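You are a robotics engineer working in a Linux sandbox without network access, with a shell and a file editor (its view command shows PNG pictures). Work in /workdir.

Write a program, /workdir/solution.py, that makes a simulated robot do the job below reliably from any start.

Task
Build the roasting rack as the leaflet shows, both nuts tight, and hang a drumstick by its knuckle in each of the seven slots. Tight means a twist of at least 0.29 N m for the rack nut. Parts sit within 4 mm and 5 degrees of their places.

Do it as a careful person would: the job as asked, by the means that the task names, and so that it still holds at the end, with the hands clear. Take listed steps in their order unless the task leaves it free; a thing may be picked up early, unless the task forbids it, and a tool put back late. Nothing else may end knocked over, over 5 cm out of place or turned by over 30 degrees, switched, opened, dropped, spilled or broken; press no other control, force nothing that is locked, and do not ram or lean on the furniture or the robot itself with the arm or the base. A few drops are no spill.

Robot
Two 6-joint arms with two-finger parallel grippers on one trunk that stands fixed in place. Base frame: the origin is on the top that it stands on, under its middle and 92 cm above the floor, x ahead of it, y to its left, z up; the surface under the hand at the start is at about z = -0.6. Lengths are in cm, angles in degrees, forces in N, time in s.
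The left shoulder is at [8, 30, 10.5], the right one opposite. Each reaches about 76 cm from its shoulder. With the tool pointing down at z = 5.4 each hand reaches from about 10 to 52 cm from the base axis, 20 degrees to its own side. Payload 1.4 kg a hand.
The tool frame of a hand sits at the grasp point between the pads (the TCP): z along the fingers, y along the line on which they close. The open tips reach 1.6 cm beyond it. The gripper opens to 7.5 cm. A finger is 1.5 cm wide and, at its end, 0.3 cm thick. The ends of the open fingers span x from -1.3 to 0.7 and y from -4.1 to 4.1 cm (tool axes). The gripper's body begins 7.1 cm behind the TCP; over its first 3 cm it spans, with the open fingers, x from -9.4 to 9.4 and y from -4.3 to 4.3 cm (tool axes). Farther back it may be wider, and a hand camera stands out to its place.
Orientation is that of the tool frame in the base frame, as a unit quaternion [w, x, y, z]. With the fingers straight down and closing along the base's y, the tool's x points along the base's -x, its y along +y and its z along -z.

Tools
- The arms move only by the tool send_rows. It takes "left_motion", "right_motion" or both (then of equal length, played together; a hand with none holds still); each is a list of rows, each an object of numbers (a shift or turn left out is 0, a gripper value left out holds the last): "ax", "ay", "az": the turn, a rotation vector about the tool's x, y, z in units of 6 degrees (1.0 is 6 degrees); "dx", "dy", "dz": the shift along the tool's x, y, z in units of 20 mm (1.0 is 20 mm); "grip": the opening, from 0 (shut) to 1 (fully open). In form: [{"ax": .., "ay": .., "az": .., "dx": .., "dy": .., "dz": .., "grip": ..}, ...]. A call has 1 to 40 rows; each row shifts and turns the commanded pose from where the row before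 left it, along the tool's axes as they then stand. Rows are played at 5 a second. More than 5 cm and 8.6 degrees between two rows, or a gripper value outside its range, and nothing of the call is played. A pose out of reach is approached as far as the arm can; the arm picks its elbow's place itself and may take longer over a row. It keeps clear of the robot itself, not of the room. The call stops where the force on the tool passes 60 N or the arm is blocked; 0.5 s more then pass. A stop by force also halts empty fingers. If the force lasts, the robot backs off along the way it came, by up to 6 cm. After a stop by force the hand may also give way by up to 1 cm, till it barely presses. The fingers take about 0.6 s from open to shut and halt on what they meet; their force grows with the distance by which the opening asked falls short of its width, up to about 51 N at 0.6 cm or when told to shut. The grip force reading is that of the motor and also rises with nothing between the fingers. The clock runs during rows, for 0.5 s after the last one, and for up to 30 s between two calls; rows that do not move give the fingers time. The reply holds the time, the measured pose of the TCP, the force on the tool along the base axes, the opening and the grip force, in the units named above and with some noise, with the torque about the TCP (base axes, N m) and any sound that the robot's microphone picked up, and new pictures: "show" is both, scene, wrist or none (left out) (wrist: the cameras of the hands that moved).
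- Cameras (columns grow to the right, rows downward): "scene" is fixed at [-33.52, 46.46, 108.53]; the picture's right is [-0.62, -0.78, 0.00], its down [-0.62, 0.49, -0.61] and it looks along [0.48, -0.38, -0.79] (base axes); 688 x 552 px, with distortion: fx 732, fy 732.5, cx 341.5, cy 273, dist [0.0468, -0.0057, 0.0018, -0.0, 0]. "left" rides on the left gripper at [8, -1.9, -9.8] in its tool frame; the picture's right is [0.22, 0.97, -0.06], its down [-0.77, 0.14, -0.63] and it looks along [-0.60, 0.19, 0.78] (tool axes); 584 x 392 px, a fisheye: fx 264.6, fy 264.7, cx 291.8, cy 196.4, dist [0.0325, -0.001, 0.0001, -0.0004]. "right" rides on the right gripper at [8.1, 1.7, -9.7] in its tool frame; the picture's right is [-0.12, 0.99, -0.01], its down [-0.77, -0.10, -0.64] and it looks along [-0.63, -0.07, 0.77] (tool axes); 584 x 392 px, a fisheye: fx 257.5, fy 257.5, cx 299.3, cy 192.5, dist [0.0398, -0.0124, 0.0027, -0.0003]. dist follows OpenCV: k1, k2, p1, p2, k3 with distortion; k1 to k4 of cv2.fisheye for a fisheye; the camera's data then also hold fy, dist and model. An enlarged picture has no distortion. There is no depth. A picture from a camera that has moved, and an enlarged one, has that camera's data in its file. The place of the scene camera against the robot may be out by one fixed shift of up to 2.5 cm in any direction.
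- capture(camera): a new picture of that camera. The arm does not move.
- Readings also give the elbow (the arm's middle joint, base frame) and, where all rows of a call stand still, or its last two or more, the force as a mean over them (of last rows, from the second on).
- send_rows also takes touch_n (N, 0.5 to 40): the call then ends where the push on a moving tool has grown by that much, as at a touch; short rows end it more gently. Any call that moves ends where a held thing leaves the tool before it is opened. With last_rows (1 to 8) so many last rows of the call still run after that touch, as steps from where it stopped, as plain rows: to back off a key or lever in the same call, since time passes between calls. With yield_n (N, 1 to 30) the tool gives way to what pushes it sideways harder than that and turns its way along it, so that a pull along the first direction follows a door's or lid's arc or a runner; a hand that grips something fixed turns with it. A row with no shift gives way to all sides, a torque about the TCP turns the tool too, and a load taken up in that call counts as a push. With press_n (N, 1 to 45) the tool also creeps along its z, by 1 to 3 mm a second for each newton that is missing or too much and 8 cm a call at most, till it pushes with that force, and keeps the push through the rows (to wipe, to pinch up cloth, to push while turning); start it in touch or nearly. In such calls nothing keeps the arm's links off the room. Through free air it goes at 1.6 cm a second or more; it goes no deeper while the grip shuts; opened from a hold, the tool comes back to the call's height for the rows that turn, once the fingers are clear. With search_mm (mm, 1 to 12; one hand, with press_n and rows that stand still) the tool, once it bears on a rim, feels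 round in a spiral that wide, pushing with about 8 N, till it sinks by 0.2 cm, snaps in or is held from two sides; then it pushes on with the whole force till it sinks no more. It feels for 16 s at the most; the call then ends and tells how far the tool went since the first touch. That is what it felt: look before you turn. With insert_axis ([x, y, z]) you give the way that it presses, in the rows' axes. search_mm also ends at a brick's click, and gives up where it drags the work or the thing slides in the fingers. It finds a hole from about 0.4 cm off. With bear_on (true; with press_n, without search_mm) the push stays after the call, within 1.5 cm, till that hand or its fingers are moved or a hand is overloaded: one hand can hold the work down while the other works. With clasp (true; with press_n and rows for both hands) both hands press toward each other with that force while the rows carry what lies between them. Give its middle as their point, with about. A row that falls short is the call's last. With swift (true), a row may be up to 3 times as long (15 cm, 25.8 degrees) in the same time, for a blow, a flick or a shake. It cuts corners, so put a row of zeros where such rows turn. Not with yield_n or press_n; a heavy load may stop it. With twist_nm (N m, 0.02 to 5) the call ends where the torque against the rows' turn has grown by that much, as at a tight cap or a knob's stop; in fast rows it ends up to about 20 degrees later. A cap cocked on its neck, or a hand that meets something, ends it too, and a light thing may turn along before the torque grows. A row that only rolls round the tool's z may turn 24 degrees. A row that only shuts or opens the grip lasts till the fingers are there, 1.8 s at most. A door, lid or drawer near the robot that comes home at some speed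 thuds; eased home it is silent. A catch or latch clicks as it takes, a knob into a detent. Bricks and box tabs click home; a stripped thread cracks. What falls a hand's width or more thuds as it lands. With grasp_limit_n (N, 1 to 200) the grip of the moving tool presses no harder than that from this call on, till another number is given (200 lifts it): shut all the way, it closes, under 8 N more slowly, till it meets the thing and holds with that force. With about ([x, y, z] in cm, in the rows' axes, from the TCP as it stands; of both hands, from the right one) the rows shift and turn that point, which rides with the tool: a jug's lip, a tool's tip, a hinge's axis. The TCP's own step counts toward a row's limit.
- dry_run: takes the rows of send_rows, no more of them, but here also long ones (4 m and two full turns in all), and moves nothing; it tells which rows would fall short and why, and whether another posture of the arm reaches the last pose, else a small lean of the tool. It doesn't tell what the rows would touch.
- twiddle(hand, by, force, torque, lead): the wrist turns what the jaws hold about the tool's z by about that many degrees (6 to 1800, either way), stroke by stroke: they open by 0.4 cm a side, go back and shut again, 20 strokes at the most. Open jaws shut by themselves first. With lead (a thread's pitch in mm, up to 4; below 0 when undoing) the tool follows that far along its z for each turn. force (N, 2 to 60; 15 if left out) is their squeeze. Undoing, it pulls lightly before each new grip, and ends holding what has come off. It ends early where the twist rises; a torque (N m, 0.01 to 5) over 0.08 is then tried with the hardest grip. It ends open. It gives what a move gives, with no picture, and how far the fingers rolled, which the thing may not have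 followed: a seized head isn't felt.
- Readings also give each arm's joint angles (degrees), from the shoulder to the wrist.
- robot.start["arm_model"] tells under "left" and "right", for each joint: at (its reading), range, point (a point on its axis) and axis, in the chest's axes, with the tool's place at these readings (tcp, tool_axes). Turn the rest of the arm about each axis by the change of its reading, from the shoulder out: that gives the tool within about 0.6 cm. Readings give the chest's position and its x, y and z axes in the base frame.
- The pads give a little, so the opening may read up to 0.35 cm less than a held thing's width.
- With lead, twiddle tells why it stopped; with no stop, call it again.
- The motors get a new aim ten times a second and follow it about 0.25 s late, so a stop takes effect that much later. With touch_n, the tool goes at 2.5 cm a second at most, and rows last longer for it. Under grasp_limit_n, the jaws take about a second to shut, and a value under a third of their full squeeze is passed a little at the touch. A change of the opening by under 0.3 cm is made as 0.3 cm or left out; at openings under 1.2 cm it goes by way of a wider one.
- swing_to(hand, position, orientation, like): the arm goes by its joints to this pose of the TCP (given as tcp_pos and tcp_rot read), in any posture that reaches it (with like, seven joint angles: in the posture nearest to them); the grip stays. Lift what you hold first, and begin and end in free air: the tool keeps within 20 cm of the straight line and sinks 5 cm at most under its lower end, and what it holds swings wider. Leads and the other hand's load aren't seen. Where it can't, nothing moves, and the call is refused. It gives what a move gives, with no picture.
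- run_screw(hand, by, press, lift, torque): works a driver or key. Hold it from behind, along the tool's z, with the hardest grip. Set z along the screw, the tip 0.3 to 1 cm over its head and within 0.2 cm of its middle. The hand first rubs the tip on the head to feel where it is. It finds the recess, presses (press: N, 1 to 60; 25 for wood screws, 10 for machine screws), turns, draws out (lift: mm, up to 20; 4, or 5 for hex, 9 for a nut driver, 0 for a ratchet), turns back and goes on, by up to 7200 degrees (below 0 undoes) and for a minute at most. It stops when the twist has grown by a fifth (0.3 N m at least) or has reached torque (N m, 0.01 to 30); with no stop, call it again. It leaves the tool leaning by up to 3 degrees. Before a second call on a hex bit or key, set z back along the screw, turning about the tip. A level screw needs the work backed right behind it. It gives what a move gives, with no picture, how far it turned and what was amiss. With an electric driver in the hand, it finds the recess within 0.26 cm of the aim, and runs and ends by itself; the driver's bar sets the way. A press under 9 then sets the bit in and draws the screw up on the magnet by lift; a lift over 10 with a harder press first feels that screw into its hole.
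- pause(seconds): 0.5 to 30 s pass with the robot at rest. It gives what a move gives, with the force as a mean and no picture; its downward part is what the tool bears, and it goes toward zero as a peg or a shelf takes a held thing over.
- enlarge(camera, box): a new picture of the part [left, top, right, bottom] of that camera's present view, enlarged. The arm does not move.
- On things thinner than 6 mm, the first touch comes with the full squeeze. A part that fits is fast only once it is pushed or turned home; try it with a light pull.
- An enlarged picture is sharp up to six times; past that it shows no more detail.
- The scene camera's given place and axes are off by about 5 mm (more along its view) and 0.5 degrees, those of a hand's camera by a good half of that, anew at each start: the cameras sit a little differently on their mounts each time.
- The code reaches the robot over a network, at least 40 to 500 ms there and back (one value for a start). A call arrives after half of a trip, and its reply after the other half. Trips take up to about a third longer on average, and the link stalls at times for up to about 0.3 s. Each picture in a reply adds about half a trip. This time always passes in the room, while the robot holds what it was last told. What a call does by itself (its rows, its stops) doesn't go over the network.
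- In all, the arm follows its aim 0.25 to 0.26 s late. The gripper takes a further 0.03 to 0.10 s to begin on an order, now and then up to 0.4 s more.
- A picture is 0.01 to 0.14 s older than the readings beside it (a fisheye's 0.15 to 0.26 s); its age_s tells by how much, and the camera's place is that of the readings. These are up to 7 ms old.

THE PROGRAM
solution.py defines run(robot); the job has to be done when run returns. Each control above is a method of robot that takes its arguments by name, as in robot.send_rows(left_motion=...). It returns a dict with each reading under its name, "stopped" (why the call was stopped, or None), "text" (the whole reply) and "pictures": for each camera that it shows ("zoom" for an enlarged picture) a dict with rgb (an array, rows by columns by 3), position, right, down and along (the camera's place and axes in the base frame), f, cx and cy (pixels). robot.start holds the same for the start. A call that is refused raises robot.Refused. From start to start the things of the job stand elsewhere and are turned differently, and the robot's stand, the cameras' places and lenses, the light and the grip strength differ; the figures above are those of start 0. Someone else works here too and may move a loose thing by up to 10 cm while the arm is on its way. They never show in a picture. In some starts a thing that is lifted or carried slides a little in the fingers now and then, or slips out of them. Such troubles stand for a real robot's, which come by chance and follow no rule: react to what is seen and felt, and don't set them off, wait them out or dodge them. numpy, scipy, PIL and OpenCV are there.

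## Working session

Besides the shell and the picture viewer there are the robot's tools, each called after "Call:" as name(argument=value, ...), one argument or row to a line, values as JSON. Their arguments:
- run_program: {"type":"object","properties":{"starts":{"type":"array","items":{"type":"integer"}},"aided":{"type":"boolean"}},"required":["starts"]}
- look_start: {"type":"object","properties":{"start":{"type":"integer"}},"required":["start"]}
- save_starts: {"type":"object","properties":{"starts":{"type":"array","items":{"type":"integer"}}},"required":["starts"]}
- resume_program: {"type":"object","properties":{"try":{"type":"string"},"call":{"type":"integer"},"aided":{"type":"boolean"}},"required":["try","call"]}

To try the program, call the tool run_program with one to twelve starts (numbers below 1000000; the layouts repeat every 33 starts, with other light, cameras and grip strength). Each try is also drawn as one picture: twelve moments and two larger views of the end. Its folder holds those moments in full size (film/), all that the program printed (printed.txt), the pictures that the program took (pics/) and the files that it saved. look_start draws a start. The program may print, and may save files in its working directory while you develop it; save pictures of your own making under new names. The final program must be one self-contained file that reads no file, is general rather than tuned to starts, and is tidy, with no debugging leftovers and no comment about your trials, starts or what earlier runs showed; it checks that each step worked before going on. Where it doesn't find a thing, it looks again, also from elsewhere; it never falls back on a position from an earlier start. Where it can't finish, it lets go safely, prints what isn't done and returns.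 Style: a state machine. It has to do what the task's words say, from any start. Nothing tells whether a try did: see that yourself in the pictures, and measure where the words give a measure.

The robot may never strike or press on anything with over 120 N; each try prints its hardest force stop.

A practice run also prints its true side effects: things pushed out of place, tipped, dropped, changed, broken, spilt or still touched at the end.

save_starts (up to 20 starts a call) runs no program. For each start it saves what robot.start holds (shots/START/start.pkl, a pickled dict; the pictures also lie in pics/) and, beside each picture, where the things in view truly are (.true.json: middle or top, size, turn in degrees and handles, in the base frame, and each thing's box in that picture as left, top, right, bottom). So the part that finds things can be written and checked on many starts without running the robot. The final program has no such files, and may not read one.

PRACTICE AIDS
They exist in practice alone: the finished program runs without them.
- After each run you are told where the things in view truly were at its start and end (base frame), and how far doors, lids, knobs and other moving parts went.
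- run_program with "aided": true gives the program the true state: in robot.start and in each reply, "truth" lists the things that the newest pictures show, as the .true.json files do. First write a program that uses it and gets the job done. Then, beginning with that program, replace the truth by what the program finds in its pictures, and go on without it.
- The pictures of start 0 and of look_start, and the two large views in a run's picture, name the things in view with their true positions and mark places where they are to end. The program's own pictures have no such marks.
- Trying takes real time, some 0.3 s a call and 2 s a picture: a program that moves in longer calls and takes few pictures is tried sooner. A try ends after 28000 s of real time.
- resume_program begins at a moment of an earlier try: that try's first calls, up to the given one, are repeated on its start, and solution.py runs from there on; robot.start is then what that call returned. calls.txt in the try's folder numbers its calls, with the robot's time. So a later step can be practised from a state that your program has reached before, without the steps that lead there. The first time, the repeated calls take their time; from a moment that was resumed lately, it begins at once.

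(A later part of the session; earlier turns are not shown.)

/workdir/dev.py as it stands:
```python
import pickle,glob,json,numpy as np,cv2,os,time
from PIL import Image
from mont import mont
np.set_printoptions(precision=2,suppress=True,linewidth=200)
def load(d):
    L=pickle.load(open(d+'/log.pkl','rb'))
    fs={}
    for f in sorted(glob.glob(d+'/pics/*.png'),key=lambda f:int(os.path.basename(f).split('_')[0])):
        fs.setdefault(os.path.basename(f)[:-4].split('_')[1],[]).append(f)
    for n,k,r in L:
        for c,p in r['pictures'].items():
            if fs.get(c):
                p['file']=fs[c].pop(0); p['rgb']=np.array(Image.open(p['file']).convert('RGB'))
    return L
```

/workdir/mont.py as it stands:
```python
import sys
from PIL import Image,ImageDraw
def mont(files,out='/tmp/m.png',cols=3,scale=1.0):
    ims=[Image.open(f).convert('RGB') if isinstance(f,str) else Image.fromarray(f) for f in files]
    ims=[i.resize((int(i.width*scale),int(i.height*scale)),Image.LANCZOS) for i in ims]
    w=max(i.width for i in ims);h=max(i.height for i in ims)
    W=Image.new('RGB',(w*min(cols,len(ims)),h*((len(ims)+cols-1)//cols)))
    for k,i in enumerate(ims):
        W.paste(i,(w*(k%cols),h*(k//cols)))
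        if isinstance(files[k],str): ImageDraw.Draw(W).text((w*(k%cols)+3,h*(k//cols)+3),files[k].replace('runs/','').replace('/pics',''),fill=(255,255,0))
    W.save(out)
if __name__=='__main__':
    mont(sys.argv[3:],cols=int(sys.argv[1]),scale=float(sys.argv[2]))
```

Call:
run_program(
  starts=[1,3,9,10,14,21,24,32],
)

```text
start 1: the program ran to its end; ended at 108 s after 54 calls; force stops 0; side effects: none; picture: runs/006_start1/film.png
truly, at the start (base frame, cm): drip tray middle [22.8, -11.0, 0.7], turned -89.0 degrees; rack post middle [34.3, -5.2, 7.0], turned 111.0 degrees; rack post middle [37.2, -21.6, 7.0], turned 96.0 degrees; slotted rail middle [43.5, -11.1, 1.3], turned -89.0 degrees; chicken drumstick middle [19.9, 10.4, 1.6], turned -159.0 degrees; chicken drumstick middle [27.0, 11.2, 1.6], turned 168.0 degrees; chicken drumstick middle [35.1, 10.1, 1.6], turned -2.0 degrees; chicken drumstick middle [21.3, -37.0, 1.6], turned 4.0 degrees; chicken drumstick middle [28.2, -36.6, 1.6], turned 4.0 degrees; chicken drumstick middle [35.1, -36.1, 1.6], turned 4.0 degrees; chicken drumstick middle [42.0, -35.7, 1.6], turned 4.0 degrees; rack nut middle [34.5, -8.9, 0.8], turned 44.0 degrees; rack nut middle [33.4, -19.9, 0.1], turned -100.0 degrees; kettle switch middle [31.3, 31.4, 3.1], turned to 0.0 degrees (shut 0.0, open 14.0); kettle middle [40.9, 34.2, 10.6], turned -88.0 degrees; long chicken board middle [31.6, -36.4, -0.4], turned -86.0 degrees
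truly, at the end (base frame, cm): drip tray middle [22.8, -11.0, 0.7], turned -89.0 degrees; rack post middle [34.3, -5.2, 7.0], turned 111.0 degrees; rack post middle [37.2, -21.6, 7.0], turned 96.0 degrees; slotted rail middle [43.5, -11.1, 1.3], turned -89.0 degrees; chicken drumstick middle [19.9, 10.4, 1.6], turned -159.0 degrees; chicken drumstick middle [27.0, 11.2, 1.6], turned 168.0 degrees; chicken drumstick middle [35.1, 10.1, 1.6], turned -2.0 degrees; chicken drumstick middle [21.3, -37.0, 1.6], turned 4.0 degrees; chicken drumstick middle [28.2, -36.6, 1.6], turned 4.0 degrees; chicken drumstick middle [35.1, -36.1, 1.6], turned 4.0 degrees; chicken drumstick middle [42.0, -35.7, 1.6], turned 4.0 degrees; rack nut middle [34.5, -8.9, 0.8], turned 44.0 degrees; rack nut middle [33.4, -19.9, 0.1], turned -100.0 degrees; kettle lid middle [40.9, 37.0, 20.7], turned to -0.0 degrees (shut 0.0, open 82.0); kettle middle [40.9, 34.2, 10.6], turned -88.0 degrees; kettle switch middle [31.3, 31.4, 3.1], turned to 0.0 degrees (shut 0.0, open 14.0)
truly, parts that move: kettle switch turns from 0 (shut) to 14 (open) degrees: 0 at the start, 0 to 0 on the way, 0 at the end; kettle lid turns from 0 (shut) to 82 (open) degrees: -0 at the start, -0 to -0 on the way, -0 at the end

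start 3: the program ran to its end; ended at 121 s after 54 calls; force stops 0; side effects: none; picture: runs/006_start3/film.png
truly, at the start (base frame, cm): drip tray middle [23.1, -5.4, 0.7], turned -96.0 degrees; rack post middle [36.2, 5.9, 8.1], turned 84.0 degrees; rack post middle [33.8, -18.9, 8.1], turned 84.0 degrees; slotted rail middle [43.1, -7.6, 1.4], turned 91.0 degrees; chicken drumstick middle [21.3, 18.6, 1.8], turned -13.0 degrees; chicken drumstick middle [30.4, 20.6, 1.8], turned 0.0 degrees; chicken drumstick middle [38.2, 18.5, 1.8], turned 164.0 degrees; chicken drumstick middle [17.4, -30.8, 1.7], turned -6.0 degrees; chicken drumstick middle [24.5, -31.5, 1.7], turned -6.0 degrees; chicken drumstick middle [31.7, -32.2, 1.7], turned -6.0 degrees; chicken drumstick middle [38.9, -33.0, 1.7], turned -6.0 degrees; rack nut middle [36.4, 0.8, 0.9], turned 61.0 degrees; rack nut middle [34.6, -10.8, 0.9], turned -106.0 degrees; long chicken board middle [31.2, -32.9, -0.5], turned -92.0 degrees; short chicken board middle [29.1, 19.1, -0.4], turned -96.0 degrees; kettle switch middle [37.2, 37.7, 2.9], turned to 0.0 degrees (shut 0.0, open 14.0)
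truly, at the end (base frame, cm): drip tray middle [23.1, -5.4, 0.7], turned -96.0 degrees; rack post middle [36.2, 5.9, 8.1], turned 84.0 degrees; rack post middle [33.8, -18.9, 8.1], turned 84.0 degrees; slotted rail middle [43.1, -7.6, 1.4], turned 91.0 degrees; chicken drumstick middle [21.3, 18.6, 1.8], turned -13.0 degrees; chicken drumstick middle [30.4, 20.6, 1.8], turned 0.0 degrees; chicken drumstick middle [38.2, 18.5, 1.8], turned 164.0 degrees; chicken drumstick middle [17.4, -30.8, 1.7], turned -6.0 degrees; chicken drumstick middle [24.5, -31.5, 1.7], turned -6.0 degrees; chicken drumstick middle [31.7, -32.2, 1.7], turned -6.0 degrees; chicken drumstick middle [38.9, -33.0, 1.7], turned -6.0 degrees; rack nut middle [36.4, 0.8, 0.9], turned 61.0 degrees; rack nut middle [34.6, -10.8, 0.9], turned -106.0 degrees; kettle lid middle [47.4, 42.0, 20.6], turned to -0.0 degrees (shut 0.0, open 82.0); kettle switch middle [37.2, 37.7, 2.9], turned to 0.0 degrees (shut 0.0, open 14.0); long chicken board middle [31.2, -32.9, -0.5], turned -92.0 degrees
truly, parts that move: kettle switch turns from 0 (shut) to 14 (open) degrees: 0 at the start, 0 to 0 on the way, 0 at the end; kettle lid turns from 0 (shut) to 82 (open) degrees: -0 at the start, -0 to -0 on the way, -0 at the end

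start 9: the program ran to its end; ended at 109 s after 54 calls; force stops 0; side effects: none; picture: runs/006_start9/film.png
truly, at the start (base frame, cm): drip tray middle [18.1, -15.1, 0.6], turned -77.0 degrees; rack post middle [30.8, 0.4, 7.8], turned 101.0 degrees; rack post middle [34.6, -21.5, 7.8], turned 94.0 degrees; slotted rail middle [41.0, -9.6, 1.3], turned -87.0 degrees; chicken drumstick middle [10.5, 9.6, 1.6], turned -173.0 degrees; chicken drumstick middle [17.4, 10.4, 1.6], turned -173.0 degrees; chicken drumstick middle [24.3, 11.3, 1.6], turned -173.0 degrees; chicken drumstick middle [20.7, -40.0, 1.6], turned 9.0 degrees; chicken drumstick middle [27.9, -38.8, 1.6], turned 9.0 degrees; chicken drumstick middle [35.1, -37.6, 1.6], turned 9.0 degrees; chicken drumstick middle [42.3, -36.4, 1.6], turned 9.0 degrees; rack nut middle [32.4, -7.0, 0.8], turned 89.0 degrees; rack nut middle [34.0, -14.1, 0.8], turned -125.0 degrees; kettle middle [31.4, 34.4, 10.4], turned -82.0 degrees; kettle lid middle [31.1, 37.2, 20.5], turned to -0.0 degrees (shut 0.0, open 82.0); kettle base middle [31.1, 37.5, 0.2], turned -81.0 degrees
truly, at the end (base frame, cm): drip tray middle [18.1, -15.1, 0.6], turned -77.0 degrees; rack post middle [30.8, 0.4, 7.8], turned 101.0 degrees; rack post middle [34.6, -21.5, 7.8], turned 94.0 degrees; slotted rail middle [41.0, -9.6, 1.3], turned -87.0 degrees; chicken drumstick middle [10.5, 9.6, 1.6], turned -173.0 degrees; chicken drumstick middle [17.4, 10.4, 1.6], turned -173.0 degrees; chicken drumstick middle [24.3, 11.3, 1.6], turned -173.0 degrees; chicken drumstick middle [20.7, -40.0, 1.6], turned 9.0 degrees; chicken drumstick middle [27.9, -38.8, 1.6], turned 9.0 degrees; chicken drumstick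 middle [35.1, -37.6, 1.6], turned 9.0 degrees; chicken drumstick middle [42.3, -36.4, 1.6], turned 9.0 degrees; rack nut middle [32.4, -7.0, 0.8], turned 89.0 degrees; rack nut middle [34.0, -14.1, 0.8], turned -125.0 degrees; kettle lid middle [31.1, 37.2, 20.5], turned to -0.0 degrees (shut 0.0, open 82.0); kettle middle [31.4, 34.4, 10.4], turned -82.0 degrees; kettle switch middle [22.2, 30.7, 2.9], turned to 0.0 degrees (shut 0.0, open 14.0)
truly, parts that move: kettle lid turns from 0 (shut) to 82 (open) degrees: -0 at the start, -0 to -0 on the way, -0 at the end; kettle switch turns from 0 (shut) to 14 (open) degrees: 0 at the start, 0 to 0 on the way, 0 at the end

start 10: the program ran to its end; ended at 113 s after 54 calls; force stops 0; side effects: none; picture: runs/006_start10/film.png
truly, at the start (base frame, cm): drip tray middle [25.1, -3.5, 1.3], turned -90.0 degrees; rack post middle [38.7, 6.2, 7.6], turned 91.0 degrees; rack post middle [38.9, -15.1, 7.6], turned 91.0 degrees; slotted rail middle [46.0, -4.2, 1.9], turned 91.0 degrees; chicken drumstick middle [27.0, 20.5, 2.2], turned -21.0 degrees; chicken drumstick middle [34.9, 21.5, 2.2], turned 7.0 degrees; chicken drumstick middle [41.3, 20.3, 2.2], turned -4.0 degrees; chicken drumstick middle [27.0, -27.2, 2.2], turned 45.0 degrees; chicken drumstick middle [34.2, -29.3, 2.2], turned 2.0 degrees; chicken drumstick middle [38.9, -30.0, 2.2], turned 178.0 degrees; chicken drumstick middle [45.5, -29.2, 2.2], turned -146.0 degrees; rack nut middle [40.7, 2.1, 1.4], turned 140.0 degrees; rack nut middle [40.5, -11.8, 1.4], turned 63.0 degrees; long chicken board middle [36.0, -30.0, 0.2], turned -92.0 degrees; short chicken board middle [33.8, 21.7, 0.3], turned -92.0 degrees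; kettle switch middle [38.4, 40.5, 3.7], turned to 0.0 degrees (shut 0.0, open 14.0)
truly, at the end (base frame, cm): drip tray middle [25.1, -3.5, 1.3], turned -90.0 degrees; rack post middle [38.7, 6.2, 7.6], turned 91.0 degrees; rack post middle [38.9, -15.1, 7.6], turned 91.0 degrees; slotted rail middle [46.0, -4.2, 1.9], turned 91.0 degrees; chicken drumstick middle [27.0, 20.5, 2.2], turned -21.0 degrees; chicken drumstick middle [34.9, 21.5, 2.2], turned 7.0 degrees; chicken drumstick middle [41.3, 20.3, 2.2], turned -4.0 degrees; chicken drumstick middle [27.0, -27.2, 2.2], turned 45.0 degrees; chicken drumstick middle [34.2, -29.3, 2.2], turned 2.0 degrees; chicken drumstick middle [38.9, -30.0, 2.2], turned 178.0 degrees; chicken drumstick middle [45.5, -29.2, 2.2], turned -146.0 degrees; rack nut middle [40.7, 2.1, 1.4], turned 140.0 degrees; rack nut middle [40.5, -11.8, 1.4], turned 63.0 degrees; kettle lid middle [48.3, 45.3, 21.3], turned to -0.0 degrees (shut 0.0, open 82.0); long chicken board middle [36.0, -30.0, 0.2], turned -92.0 degrees; kettle switch middle [38.4, 40.5, 3.7], turned to 0.0 degrees (shut 0.0, open 14.0)
truly, parts that move: kettle switch turns from 0 (shut) to 14 (open) degrees: 0 at the start, 0 to 0 on the way, 0 at the end; kettle lid turns from 0 (shut) to 82 (open) degrees: -0 at the start, -0 to -0 on the way, -0 at the end; front left burner knob turns from 0 (shut) to 180 (open) degrees: 0 at the start, 0 to 0 on the way, 0 at the end

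start 14: the program ran to its end; ended at 115 s after 54 calls; force stops 0; side effects: none; picture: runs/006_start14/film.png
truly, at the start (base frame, cm): drip tray middle [27.1, -11.1, 0.5], turned -79.0 degrees; rack post middle [36.5, 2.1, 7.3], turned 106.0 degrees; rack post middle [42.8, -19.7, 7.3], turned 106.0 degrees; slotted rail middle [46.9, -6.8, 1.2], turned -77.0 degrees; chicken drumstick middle [18.5, 11.9, 1.5], turned 5.0 degrees; chicken drumstick middle [24.2, 14.1, 1.5], turned -164.0 degrees; chicken drumstick middle [29.4, 14.5, 1.5], turned -162.0 degrees; chicken drumstick middle [28.9, -36.2, 1.5], turned -18.0 degrees; chicken drumstick middle [37.7, -33.6, 1.5], turned 178.0 degrees; chicken drumstick middle [43.6, -34.1, 1.5], turned -177.0 degrees; chicken drumstick middle [48.7, -33.0, 1.5], turned -3.0 degrees; rack nut middle [40.0, -1.6, 0.7], turned 127.0 degrees; rack nut middle [39.3, -11.1, 0.7], turned -89.0 degrees; kettle middle [35.6, 37.6, 10.4], turned -78.0 degrees; long chicken board middle [40.4, -34.3, -0.5], turned -87.0 degrees; kettle lid middle [35.1, 40.3, 20.5], turned to -0.0 degrees (shut 0.0, open 82.0)
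truly, at the end (base frame, cm): drip tray middle [27.1, -11.1, 0.5], turned -79.0 degrees; rack post middle [36.5, 2.1, 7.3], turned 106.0 degrees; rack post middle [42.8, -19.7, 7.3], turned 106.0 degrees; slotted rail middle [46.9, -6.8, 1.2], turned -77.0 degrees; chicken drumstick middle [18.5, 11.9, 1.5], turned 5.0 degrees; chicken drumstick middle [24.2, 14.1, 1.5], turned -164.0 degrees; chicken drumstick middle [29.4, 14.5, 1.5], turned -162.0 degrees; chicken drumstick middle [28.9, -36.2, 1.5], turned -18.0 degrees; chicken drumstick middle [37.7, -33.6, 1.5], turned 178.0 degrees; chicken drumstick middle [43.6, -34.1, 1.5], turned -177.0 degrees; chicken drumstick middle [48.7, -33.0, 1.5], turned -3.0 degrees; rack nut middle [40.0, -1.6, 0.7], turned 127.0 degrees; rack nut middle [39.3, -11.1, 0.7], turned -89.0 degrees; kettle lid middle [35.1, 40.3, 20.5], turned to -0.0 degrees (shut 0.0, open 82.0); kettle middle [35.6, 37.6, 10.4], turned -78.0 degrees; kettle switch middle [26.6, 33.2, 2.9], turned to 0.0 degrees (shut 0.0, open 14.0)
truly, parts that move: kettle lid turns from 0 (shut) to 82 (open) degrees: -0 at the start, -0 to -0 on the way, -0 at the end; kettle switch turns from 0 (shut) to 14 (open) degrees: 0 at the start, 0 to 0 on the way, 0 at the end

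start 21: the program ran to its end; ended at 120 s after 54 calls; force stops 0; side effects: none; picture: runs/006_start21/film.png
truly, at the start (base frame, cm): drip tray middle [27.0, -7.5, 0.5], turned -75.0 degrees; rack post middle [42.8, 10.0, 7.3], turned 94.0 degrees; rack post middle [44.3, -12.8, 7.3], turned -85.0 degrees; slotted rail middle [51.1, -0.5, 1.1], turned 86.0 degrees; chicken drumstick middle [19.4, 18.4, 1.5], turned -1.0 degrees; chicken drumstick middle [26.9, 17.5, 1.5], turned 13.0 degrees; chicken drumstick middle [34.3, 19.4, 1.5], turned -3.0 degrees; chicken drumstick middle [32.8, -32.6, 1.5], turned 161.0 degrees; chicken drumstick middle [38.3, -32.7, 1.5], turned -28.0 degrees; chicken drumstick middle [45.0, -29.3, 1.5], turned -177.0 degrees; chicken drumstick middle [52.1, -28.8, 1.5], turned 28.0 degrees; rack nut middle [45.5, 4.0, 0.6], turned -37.0 degrees; rack nut middle [43.3, -9.5, 0.6], turned -24.0 degrees; long chicken board middle [43.2, -30.1, -0.6], turned -76.0 degrees; short chicken board middle [26.8, 18.6, -0.6], turned -80.0 degrees; kettle switch middle [28.7, 38.6, 2.8], turned to 0.0 degrees (shut 0.0, open 14.0)
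truly, at the end (base frame, cm): drip tray middle [27.0, -7.5, 0.5], turned -75.0 degrees; rack post middle [42.8, 10.0, 7.3], turned 94.0 degrees; rack post middle [44.3, -12.8, 7.3], turned -85.0 degrees; slotted rail middle [51.1, -0.5, 1.1], turned 86.0 degrees; chicken drumstick middle [19.4, 18.4, 1.5], turned -1.0 degrees; chicken drumstick middle [26.9, 17.5, 1.5], turned 13.0 degrees; chicken drumstick middle [34.3, 19.4, 1.5], turned -3.0 degrees; chicken drumstick middle [32.8, -32.6, 1.5], turned 161.0 degrees; chicken drumstick middle [38.3, -32.7, 1.5], turned -28.0 degrees; chicken drumstick middle [45.0, -29.3, 1.5], turned -177.0 degrees; chicken drumstick middle [52.1, -28.8, 1.5], turned 28.0 degrees; rack nut middle [45.5, 4.0, 0.6], turned -37.0 degrees; rack nut middle [43.3, -9.5, 0.6], turned -24.0 degrees; kettle lid middle [37.1, 45.8, 20.5], turned to -0.0 degrees (shut 0.0, open 82.0); kettle middle [37.7, 43.1, 10.4], turned -78.0 degrees; kettle switch middle [28.7, 38.6, 2.8], turned to 0.0 degrees (shut 0.0, open 14.0)
truly, parts that move: kettle switch turns from 0 (shut) to 14 (open) degrees: 0 at the start, 0 to 0 on the way, 0 at the end; kettle lid turns from 0 (shut) to 82 (open) degrees: -0 at the start, -0 to -0 on the way, -0 at the end; front left burner knob turns from 0 (shut) to 180 (open) degrees: 0 at the start, 0 to 0 on the way, 0 at the end

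start 24: the program ran to its end; ended at 120 s after 54 calls; force stops 0; side effects: none; picture: runs/006_start24/film.png
truly, at the start (base frame, cm): drip tray middle [28.2, -21.2, 0.5], turned -80.0 degrees; rack post middle [39.0, -7.2, 7.3], turned 102.0 degrees; rack post middle [45.7, -28.5, 7.3], turned 110.0 degrees; slotted rail middle [48.6, -17.1, 1.2], turned 105.0 degrees; chicken drumstick middle [22.7, 1.3, 1.5], turned 16.0 degrees; chicken drumstick middle [30.6, 3.8, 1.5], turned 19.0 degrees; chicken drumstick middle [37.2, 3.7, 1.5], turned 22.0 degrees; chicken drumstick middle [29.5, -44.8, 1.6], turned -170.0 degrees; chicken drumstick middle [37.6, -44.1, 1.6], turned -149.0 degrees; chicken drumstick middle [47.1, -43.3, 1.6], turned -171.0 degrees; chicken drumstick middle [53.8, -39.9, 1.6], turned 5.0 degrees; rack nut middle [40.1, -11.1, 0.7], turned 107.0 degrees; rack nut middle [42.9, -21.1, 0.7], turned -155.0 degrees; rack parts board middle [45.8, -17.4, 0.4], turned -78.0 degrees; long chicken board middle [42.3, -43.3, -0.5], turned -81.0 degrees; kettle lid middle [40.0, 31.2, 20.5], turned to -0.0 degrees (shut 0.0, open 82.0)
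truly, at the end (base frame, cm): drip tray middle [28.2, -21.2, 0.5], turned -80.0 degrees; rack post middle [39.0, -7.2, 7.3], turned 102.0 degrees; rack post middle [45.7, -28.5, 7.3], turned 110.0 degrees; slotted rail middle [48.6, -17.1, 1.2], turned 105.0 degrees; chicken drumstick middle [22.7, 1.3, 1.5], turned 16.0 degrees; chicken drumstick middle [30.6, 3.8, 1.5], turned 19.0 degrees; chicken drumstick middle [37.2, 3.7, 1.5], turned 22.0 degrees; chicken drumstick middle [29.5, -44.8, 1.6], turned -170.0 degrees; chicken drumstick middle [37.6, -44.1, 1.6], turned -149.0 degrees; chicken drumstick middle [47.1, -43.3, 1.6], turned -171.0 degrees; chicken drumstick middle [53.8, -39.9, 1.6], turned 5.0 degrees; rack nut middle [40.1, -11.1, 0.7], turned 107.0 degrees; rack nut middle [42.9, -21.1, 0.7], turned -155.0 degrees; kettle lid middle [40.0, 31.2, 20.5], turned to -0.0 degrees (shut 0.0, open 82.0); kettle middle [40.5, 28.4, 10.4], turned -80.0 degrees; kettle switch middle [31.4, 24.4, 2.9], turned to 0.0 degrees (shut 0.0, open 14.0)
truly, parts that move: kettle lid turns from 0 (shut) to 82 (open) degrees: -0 at the start, -0 to -0 on the way, -0 at the end; kettle switch turns from 0 (shut) to 14 (open) degrees: 0 at the start, 0 to 0 on the way, 0 at the end

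start 32: the program ran to its end; ended at 110 s after 54 calls; force stops 0; side effects: kettle tipped; kettle was pushed out of place; picture: runs/006_start32/film.png
truly, at the start (base frame, cm): drip tray middle [21.5, -32.5, 1.0], turned -97.0 degrees; rack post middle [34.6, -22.6, 8.1], turned 92.0 degrees; rack post middle [35.4, -46.6, 8.1], turned 92.0 degrees; slotted rail middle [43.2, -34.7, 1.7], turned -101.0 degrees; chicken drumstick middle [22.2, -6.5, 2.0], turned -3.0 degrees; chicken drumstick middle [28.3, -6.8, 2.0], turned -4.0 degrees; chicken drumstick middle [35.8, -5.6, 2.0], turned -33.0 degrees; chicken drumstick middle [17.8, -58.8, 1.9], turned 2.0 degrees; chicken drumstick middle [25.1, -58.5, 1.9], turned 2.0 degrees; chicken drumstick middle [32.3, -58.2, 1.9], turned 2.0 degrees; chicken drumstick middle [39.6, -58.0, 1.9], turned 2.0 degrees; rack nut middle [34.9, -29.7, 1.2], turned -180.0 degrees; rack nut middle [34.6, -33.8, 1.2], turned 43.0 degrees; rack parts board middle [39.7, -34.4, 0.9], turned -88.0 degrees; kettle middle [45.2, 13.8, 10.8], turned -94.0 degrees; kettle lid middle [45.4, 16.6, 20.9], turned to -0.0 degrees (shut 0.0, open 82.0)
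truly, at the end (base frame, cm): drip tray middle [21.5, -32.5, 1.0], turned -97.0 degrees; rack post middle [34.6, -22.6, 8.1], turned 92.0 degrees; rack post middle [35.4, -46.6, 8.1], turned 92.0 degrees; slotted rail middle [43.2, -34.7, 1.7], turned -101.0 degrees; chicken drumstick middle [22.2, -6.5, 2.0], turned -3.0 degrees; chicken drumstick middle [28.3, -6.8, 2.0], turned -4.0 degrees; chicken drumstick middle [35.8, -5.6, 2.0], turned -33.0 degrees; chicken drumstick middle [17.8, -58.8, 1.9], turned 2.0 degrees; chicken drumstick middle [25.1, -58.5, 1.9], turned 2.0 degrees; chicken drumstick middle [32.3, -58.2, 1.9], turned 2.0 degrees; chicken drumstick middle [39.6, -58.0, 1.9], turned 2.0 degrees; rack nut middle [34.9, -29.7, 1.2], turned -180.0 degrees; rack nut middle [34.6, -33.8, 1.2], turned 43.0 degrees; kettle switch middle [38.8, 15.7, 14.9], turned to -0.0 degrees (shut 0.0, open 14.0); kettle middle [47.6, 11.7, 6.9], turned -158.0 degrees; rack parts board middle [39.7, -34.4, 0.9], turned -88.0 degrees
truly, parts that move: kettle lid turns from 0 (shut) to 82 (open) degrees: -0 at the start, -0 to -0 on the way, 0 at the end; kettle switch turns from 0 (shut) to 14 (open) degrees: -0 at the start, -0 to -0 on the way, -0 at the end
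```

```bash
cd /workdir; python3 mont.py 6 0.55 $(ls runs/006_start32/pics/*zoom.png)
```

```text
(no output)
```

View /tmp/m.png

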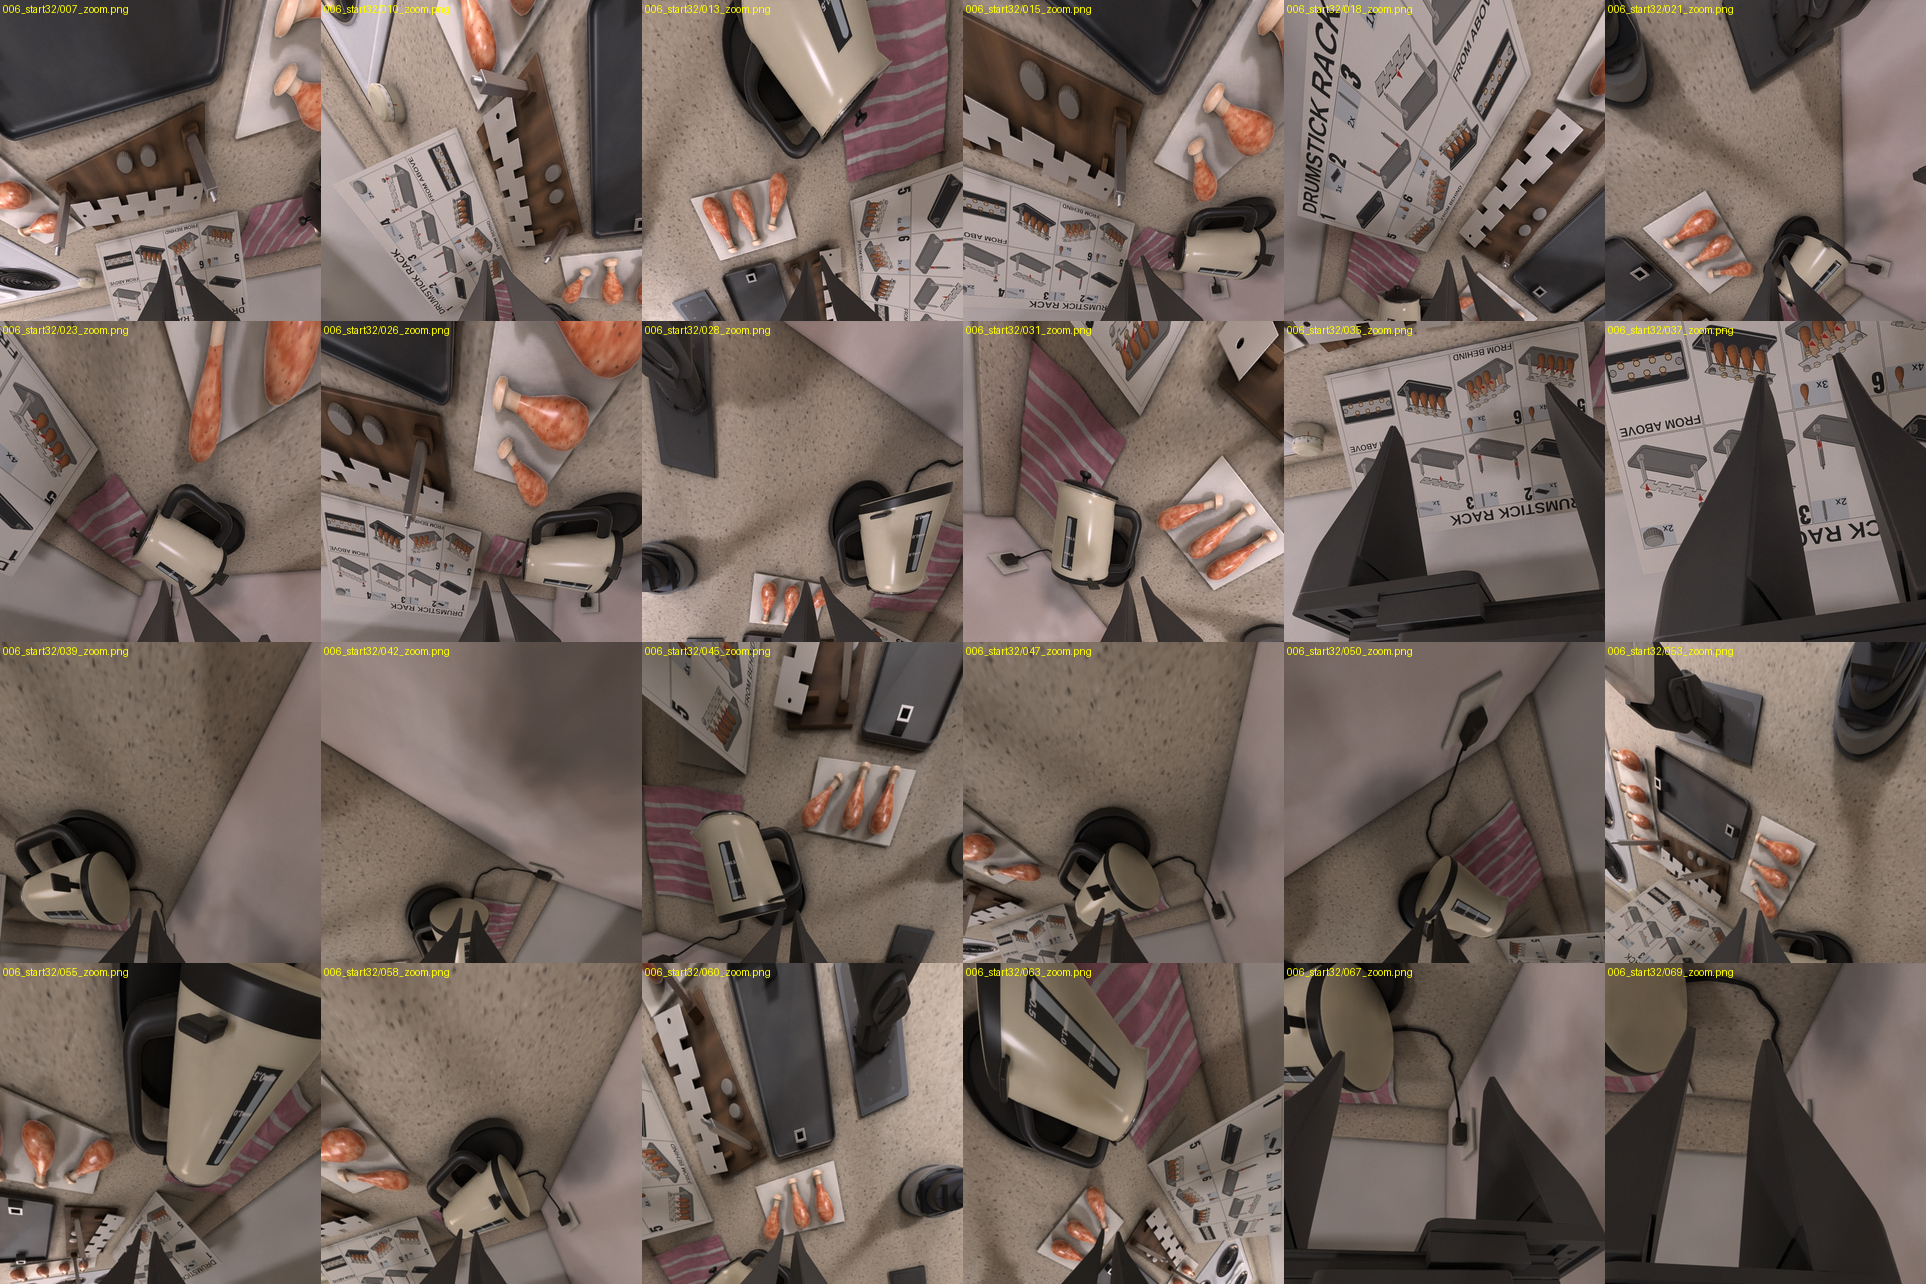

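```bash
cd /workdir; cat > v.py <<'E'
from dev import *
L=pickle.load(open('runs/006_start32/log.pkl','rb'))
for n,k,r in L[:5]:
    print(n,r['clock'],r['left_tcp_pos'],r['left_joint angles'],r['left_wrist_force'],r.get('cmd',np.eye(4))[:3,3],[ (a,b) for a,b in r.items() if 'sound' in a or 'heard' in a],r['text'].split('\n')[-1])
E
python3 v.py; ls runs/006_start32/film; python3 mont.py 3 0.9 $(ls runs/006_start32/film/*.png | head -2) shots/32/pics/000_left.png
```

```text
start 0.0 [39.85, 30.16, 11.78] [-0.1, 26.1, 0.0, 74.2, 81.0, 90.4, -0.1] [0.0, 0.3, 0.1] [0. 0. 0.] [] chest axes: [[1.0, 0.0, 0.0], [0.0, 1.0, 0.0], [0.0, 0.0, 1.0]]
send_rows 2.6 [39.07, 30.61, 23.3] [0.0, -1.2, 0.0, 83.0, 68.1, 91.9, -0.9] [1.5, -0.5, -0.6] [39.85 30.16 24.5 ] [] chest axes: [[1.0, 0.0, 0.0], [0.0, 1.0, 0.0], [0.0, 0.0, 1.0]]
send_rows 3.8 [31.3, 28.94, 24.81] [2.6, -7.8, 0.0, 82.9, 83.3, 90.3, -0.3] [0.1, 0.4, 0.0] [31.11 28.68 25.24] [] chest axes: [[1.0, 0.0, 0.0], [0.0, 1.0, 0.0], [0.0, 0.0, 1.0]]
send_rows 6.4 [31.29, 28.95, 24.81] [2.6, -7.8, 0.0, 82.9, 83.3, 90.3, -0.3] [0.8, 0.8, -1.9] [ 39.29 -29.53  24.5 ] [] chest axes: [[1.0, 0.0, 0.0], [0.0, 1.0, 0.0], [0.0, 0.0, 1.0]]
send_rows 7.9 [31.29, 28.95, 24.81] [2.6, -7.8, 0.0, 82.9, 83.3, 90.3, -0.3] [-0.5, 0.8, -0.7] [ 31.11 -28.68  25.24] [] chest axes: [[1.0, 0.0, 0.0], [0.0, 1.0, 0.0], [0.0, 0.0, 1.0]]
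00_0s.png
01_6s.png
02_19s.png
03_28s.png
04_40s.png
05_50s.png
06_64s.png
07_69s.png
08_84s.png
09_91s.png
10_108s.png
11_110s.png
```

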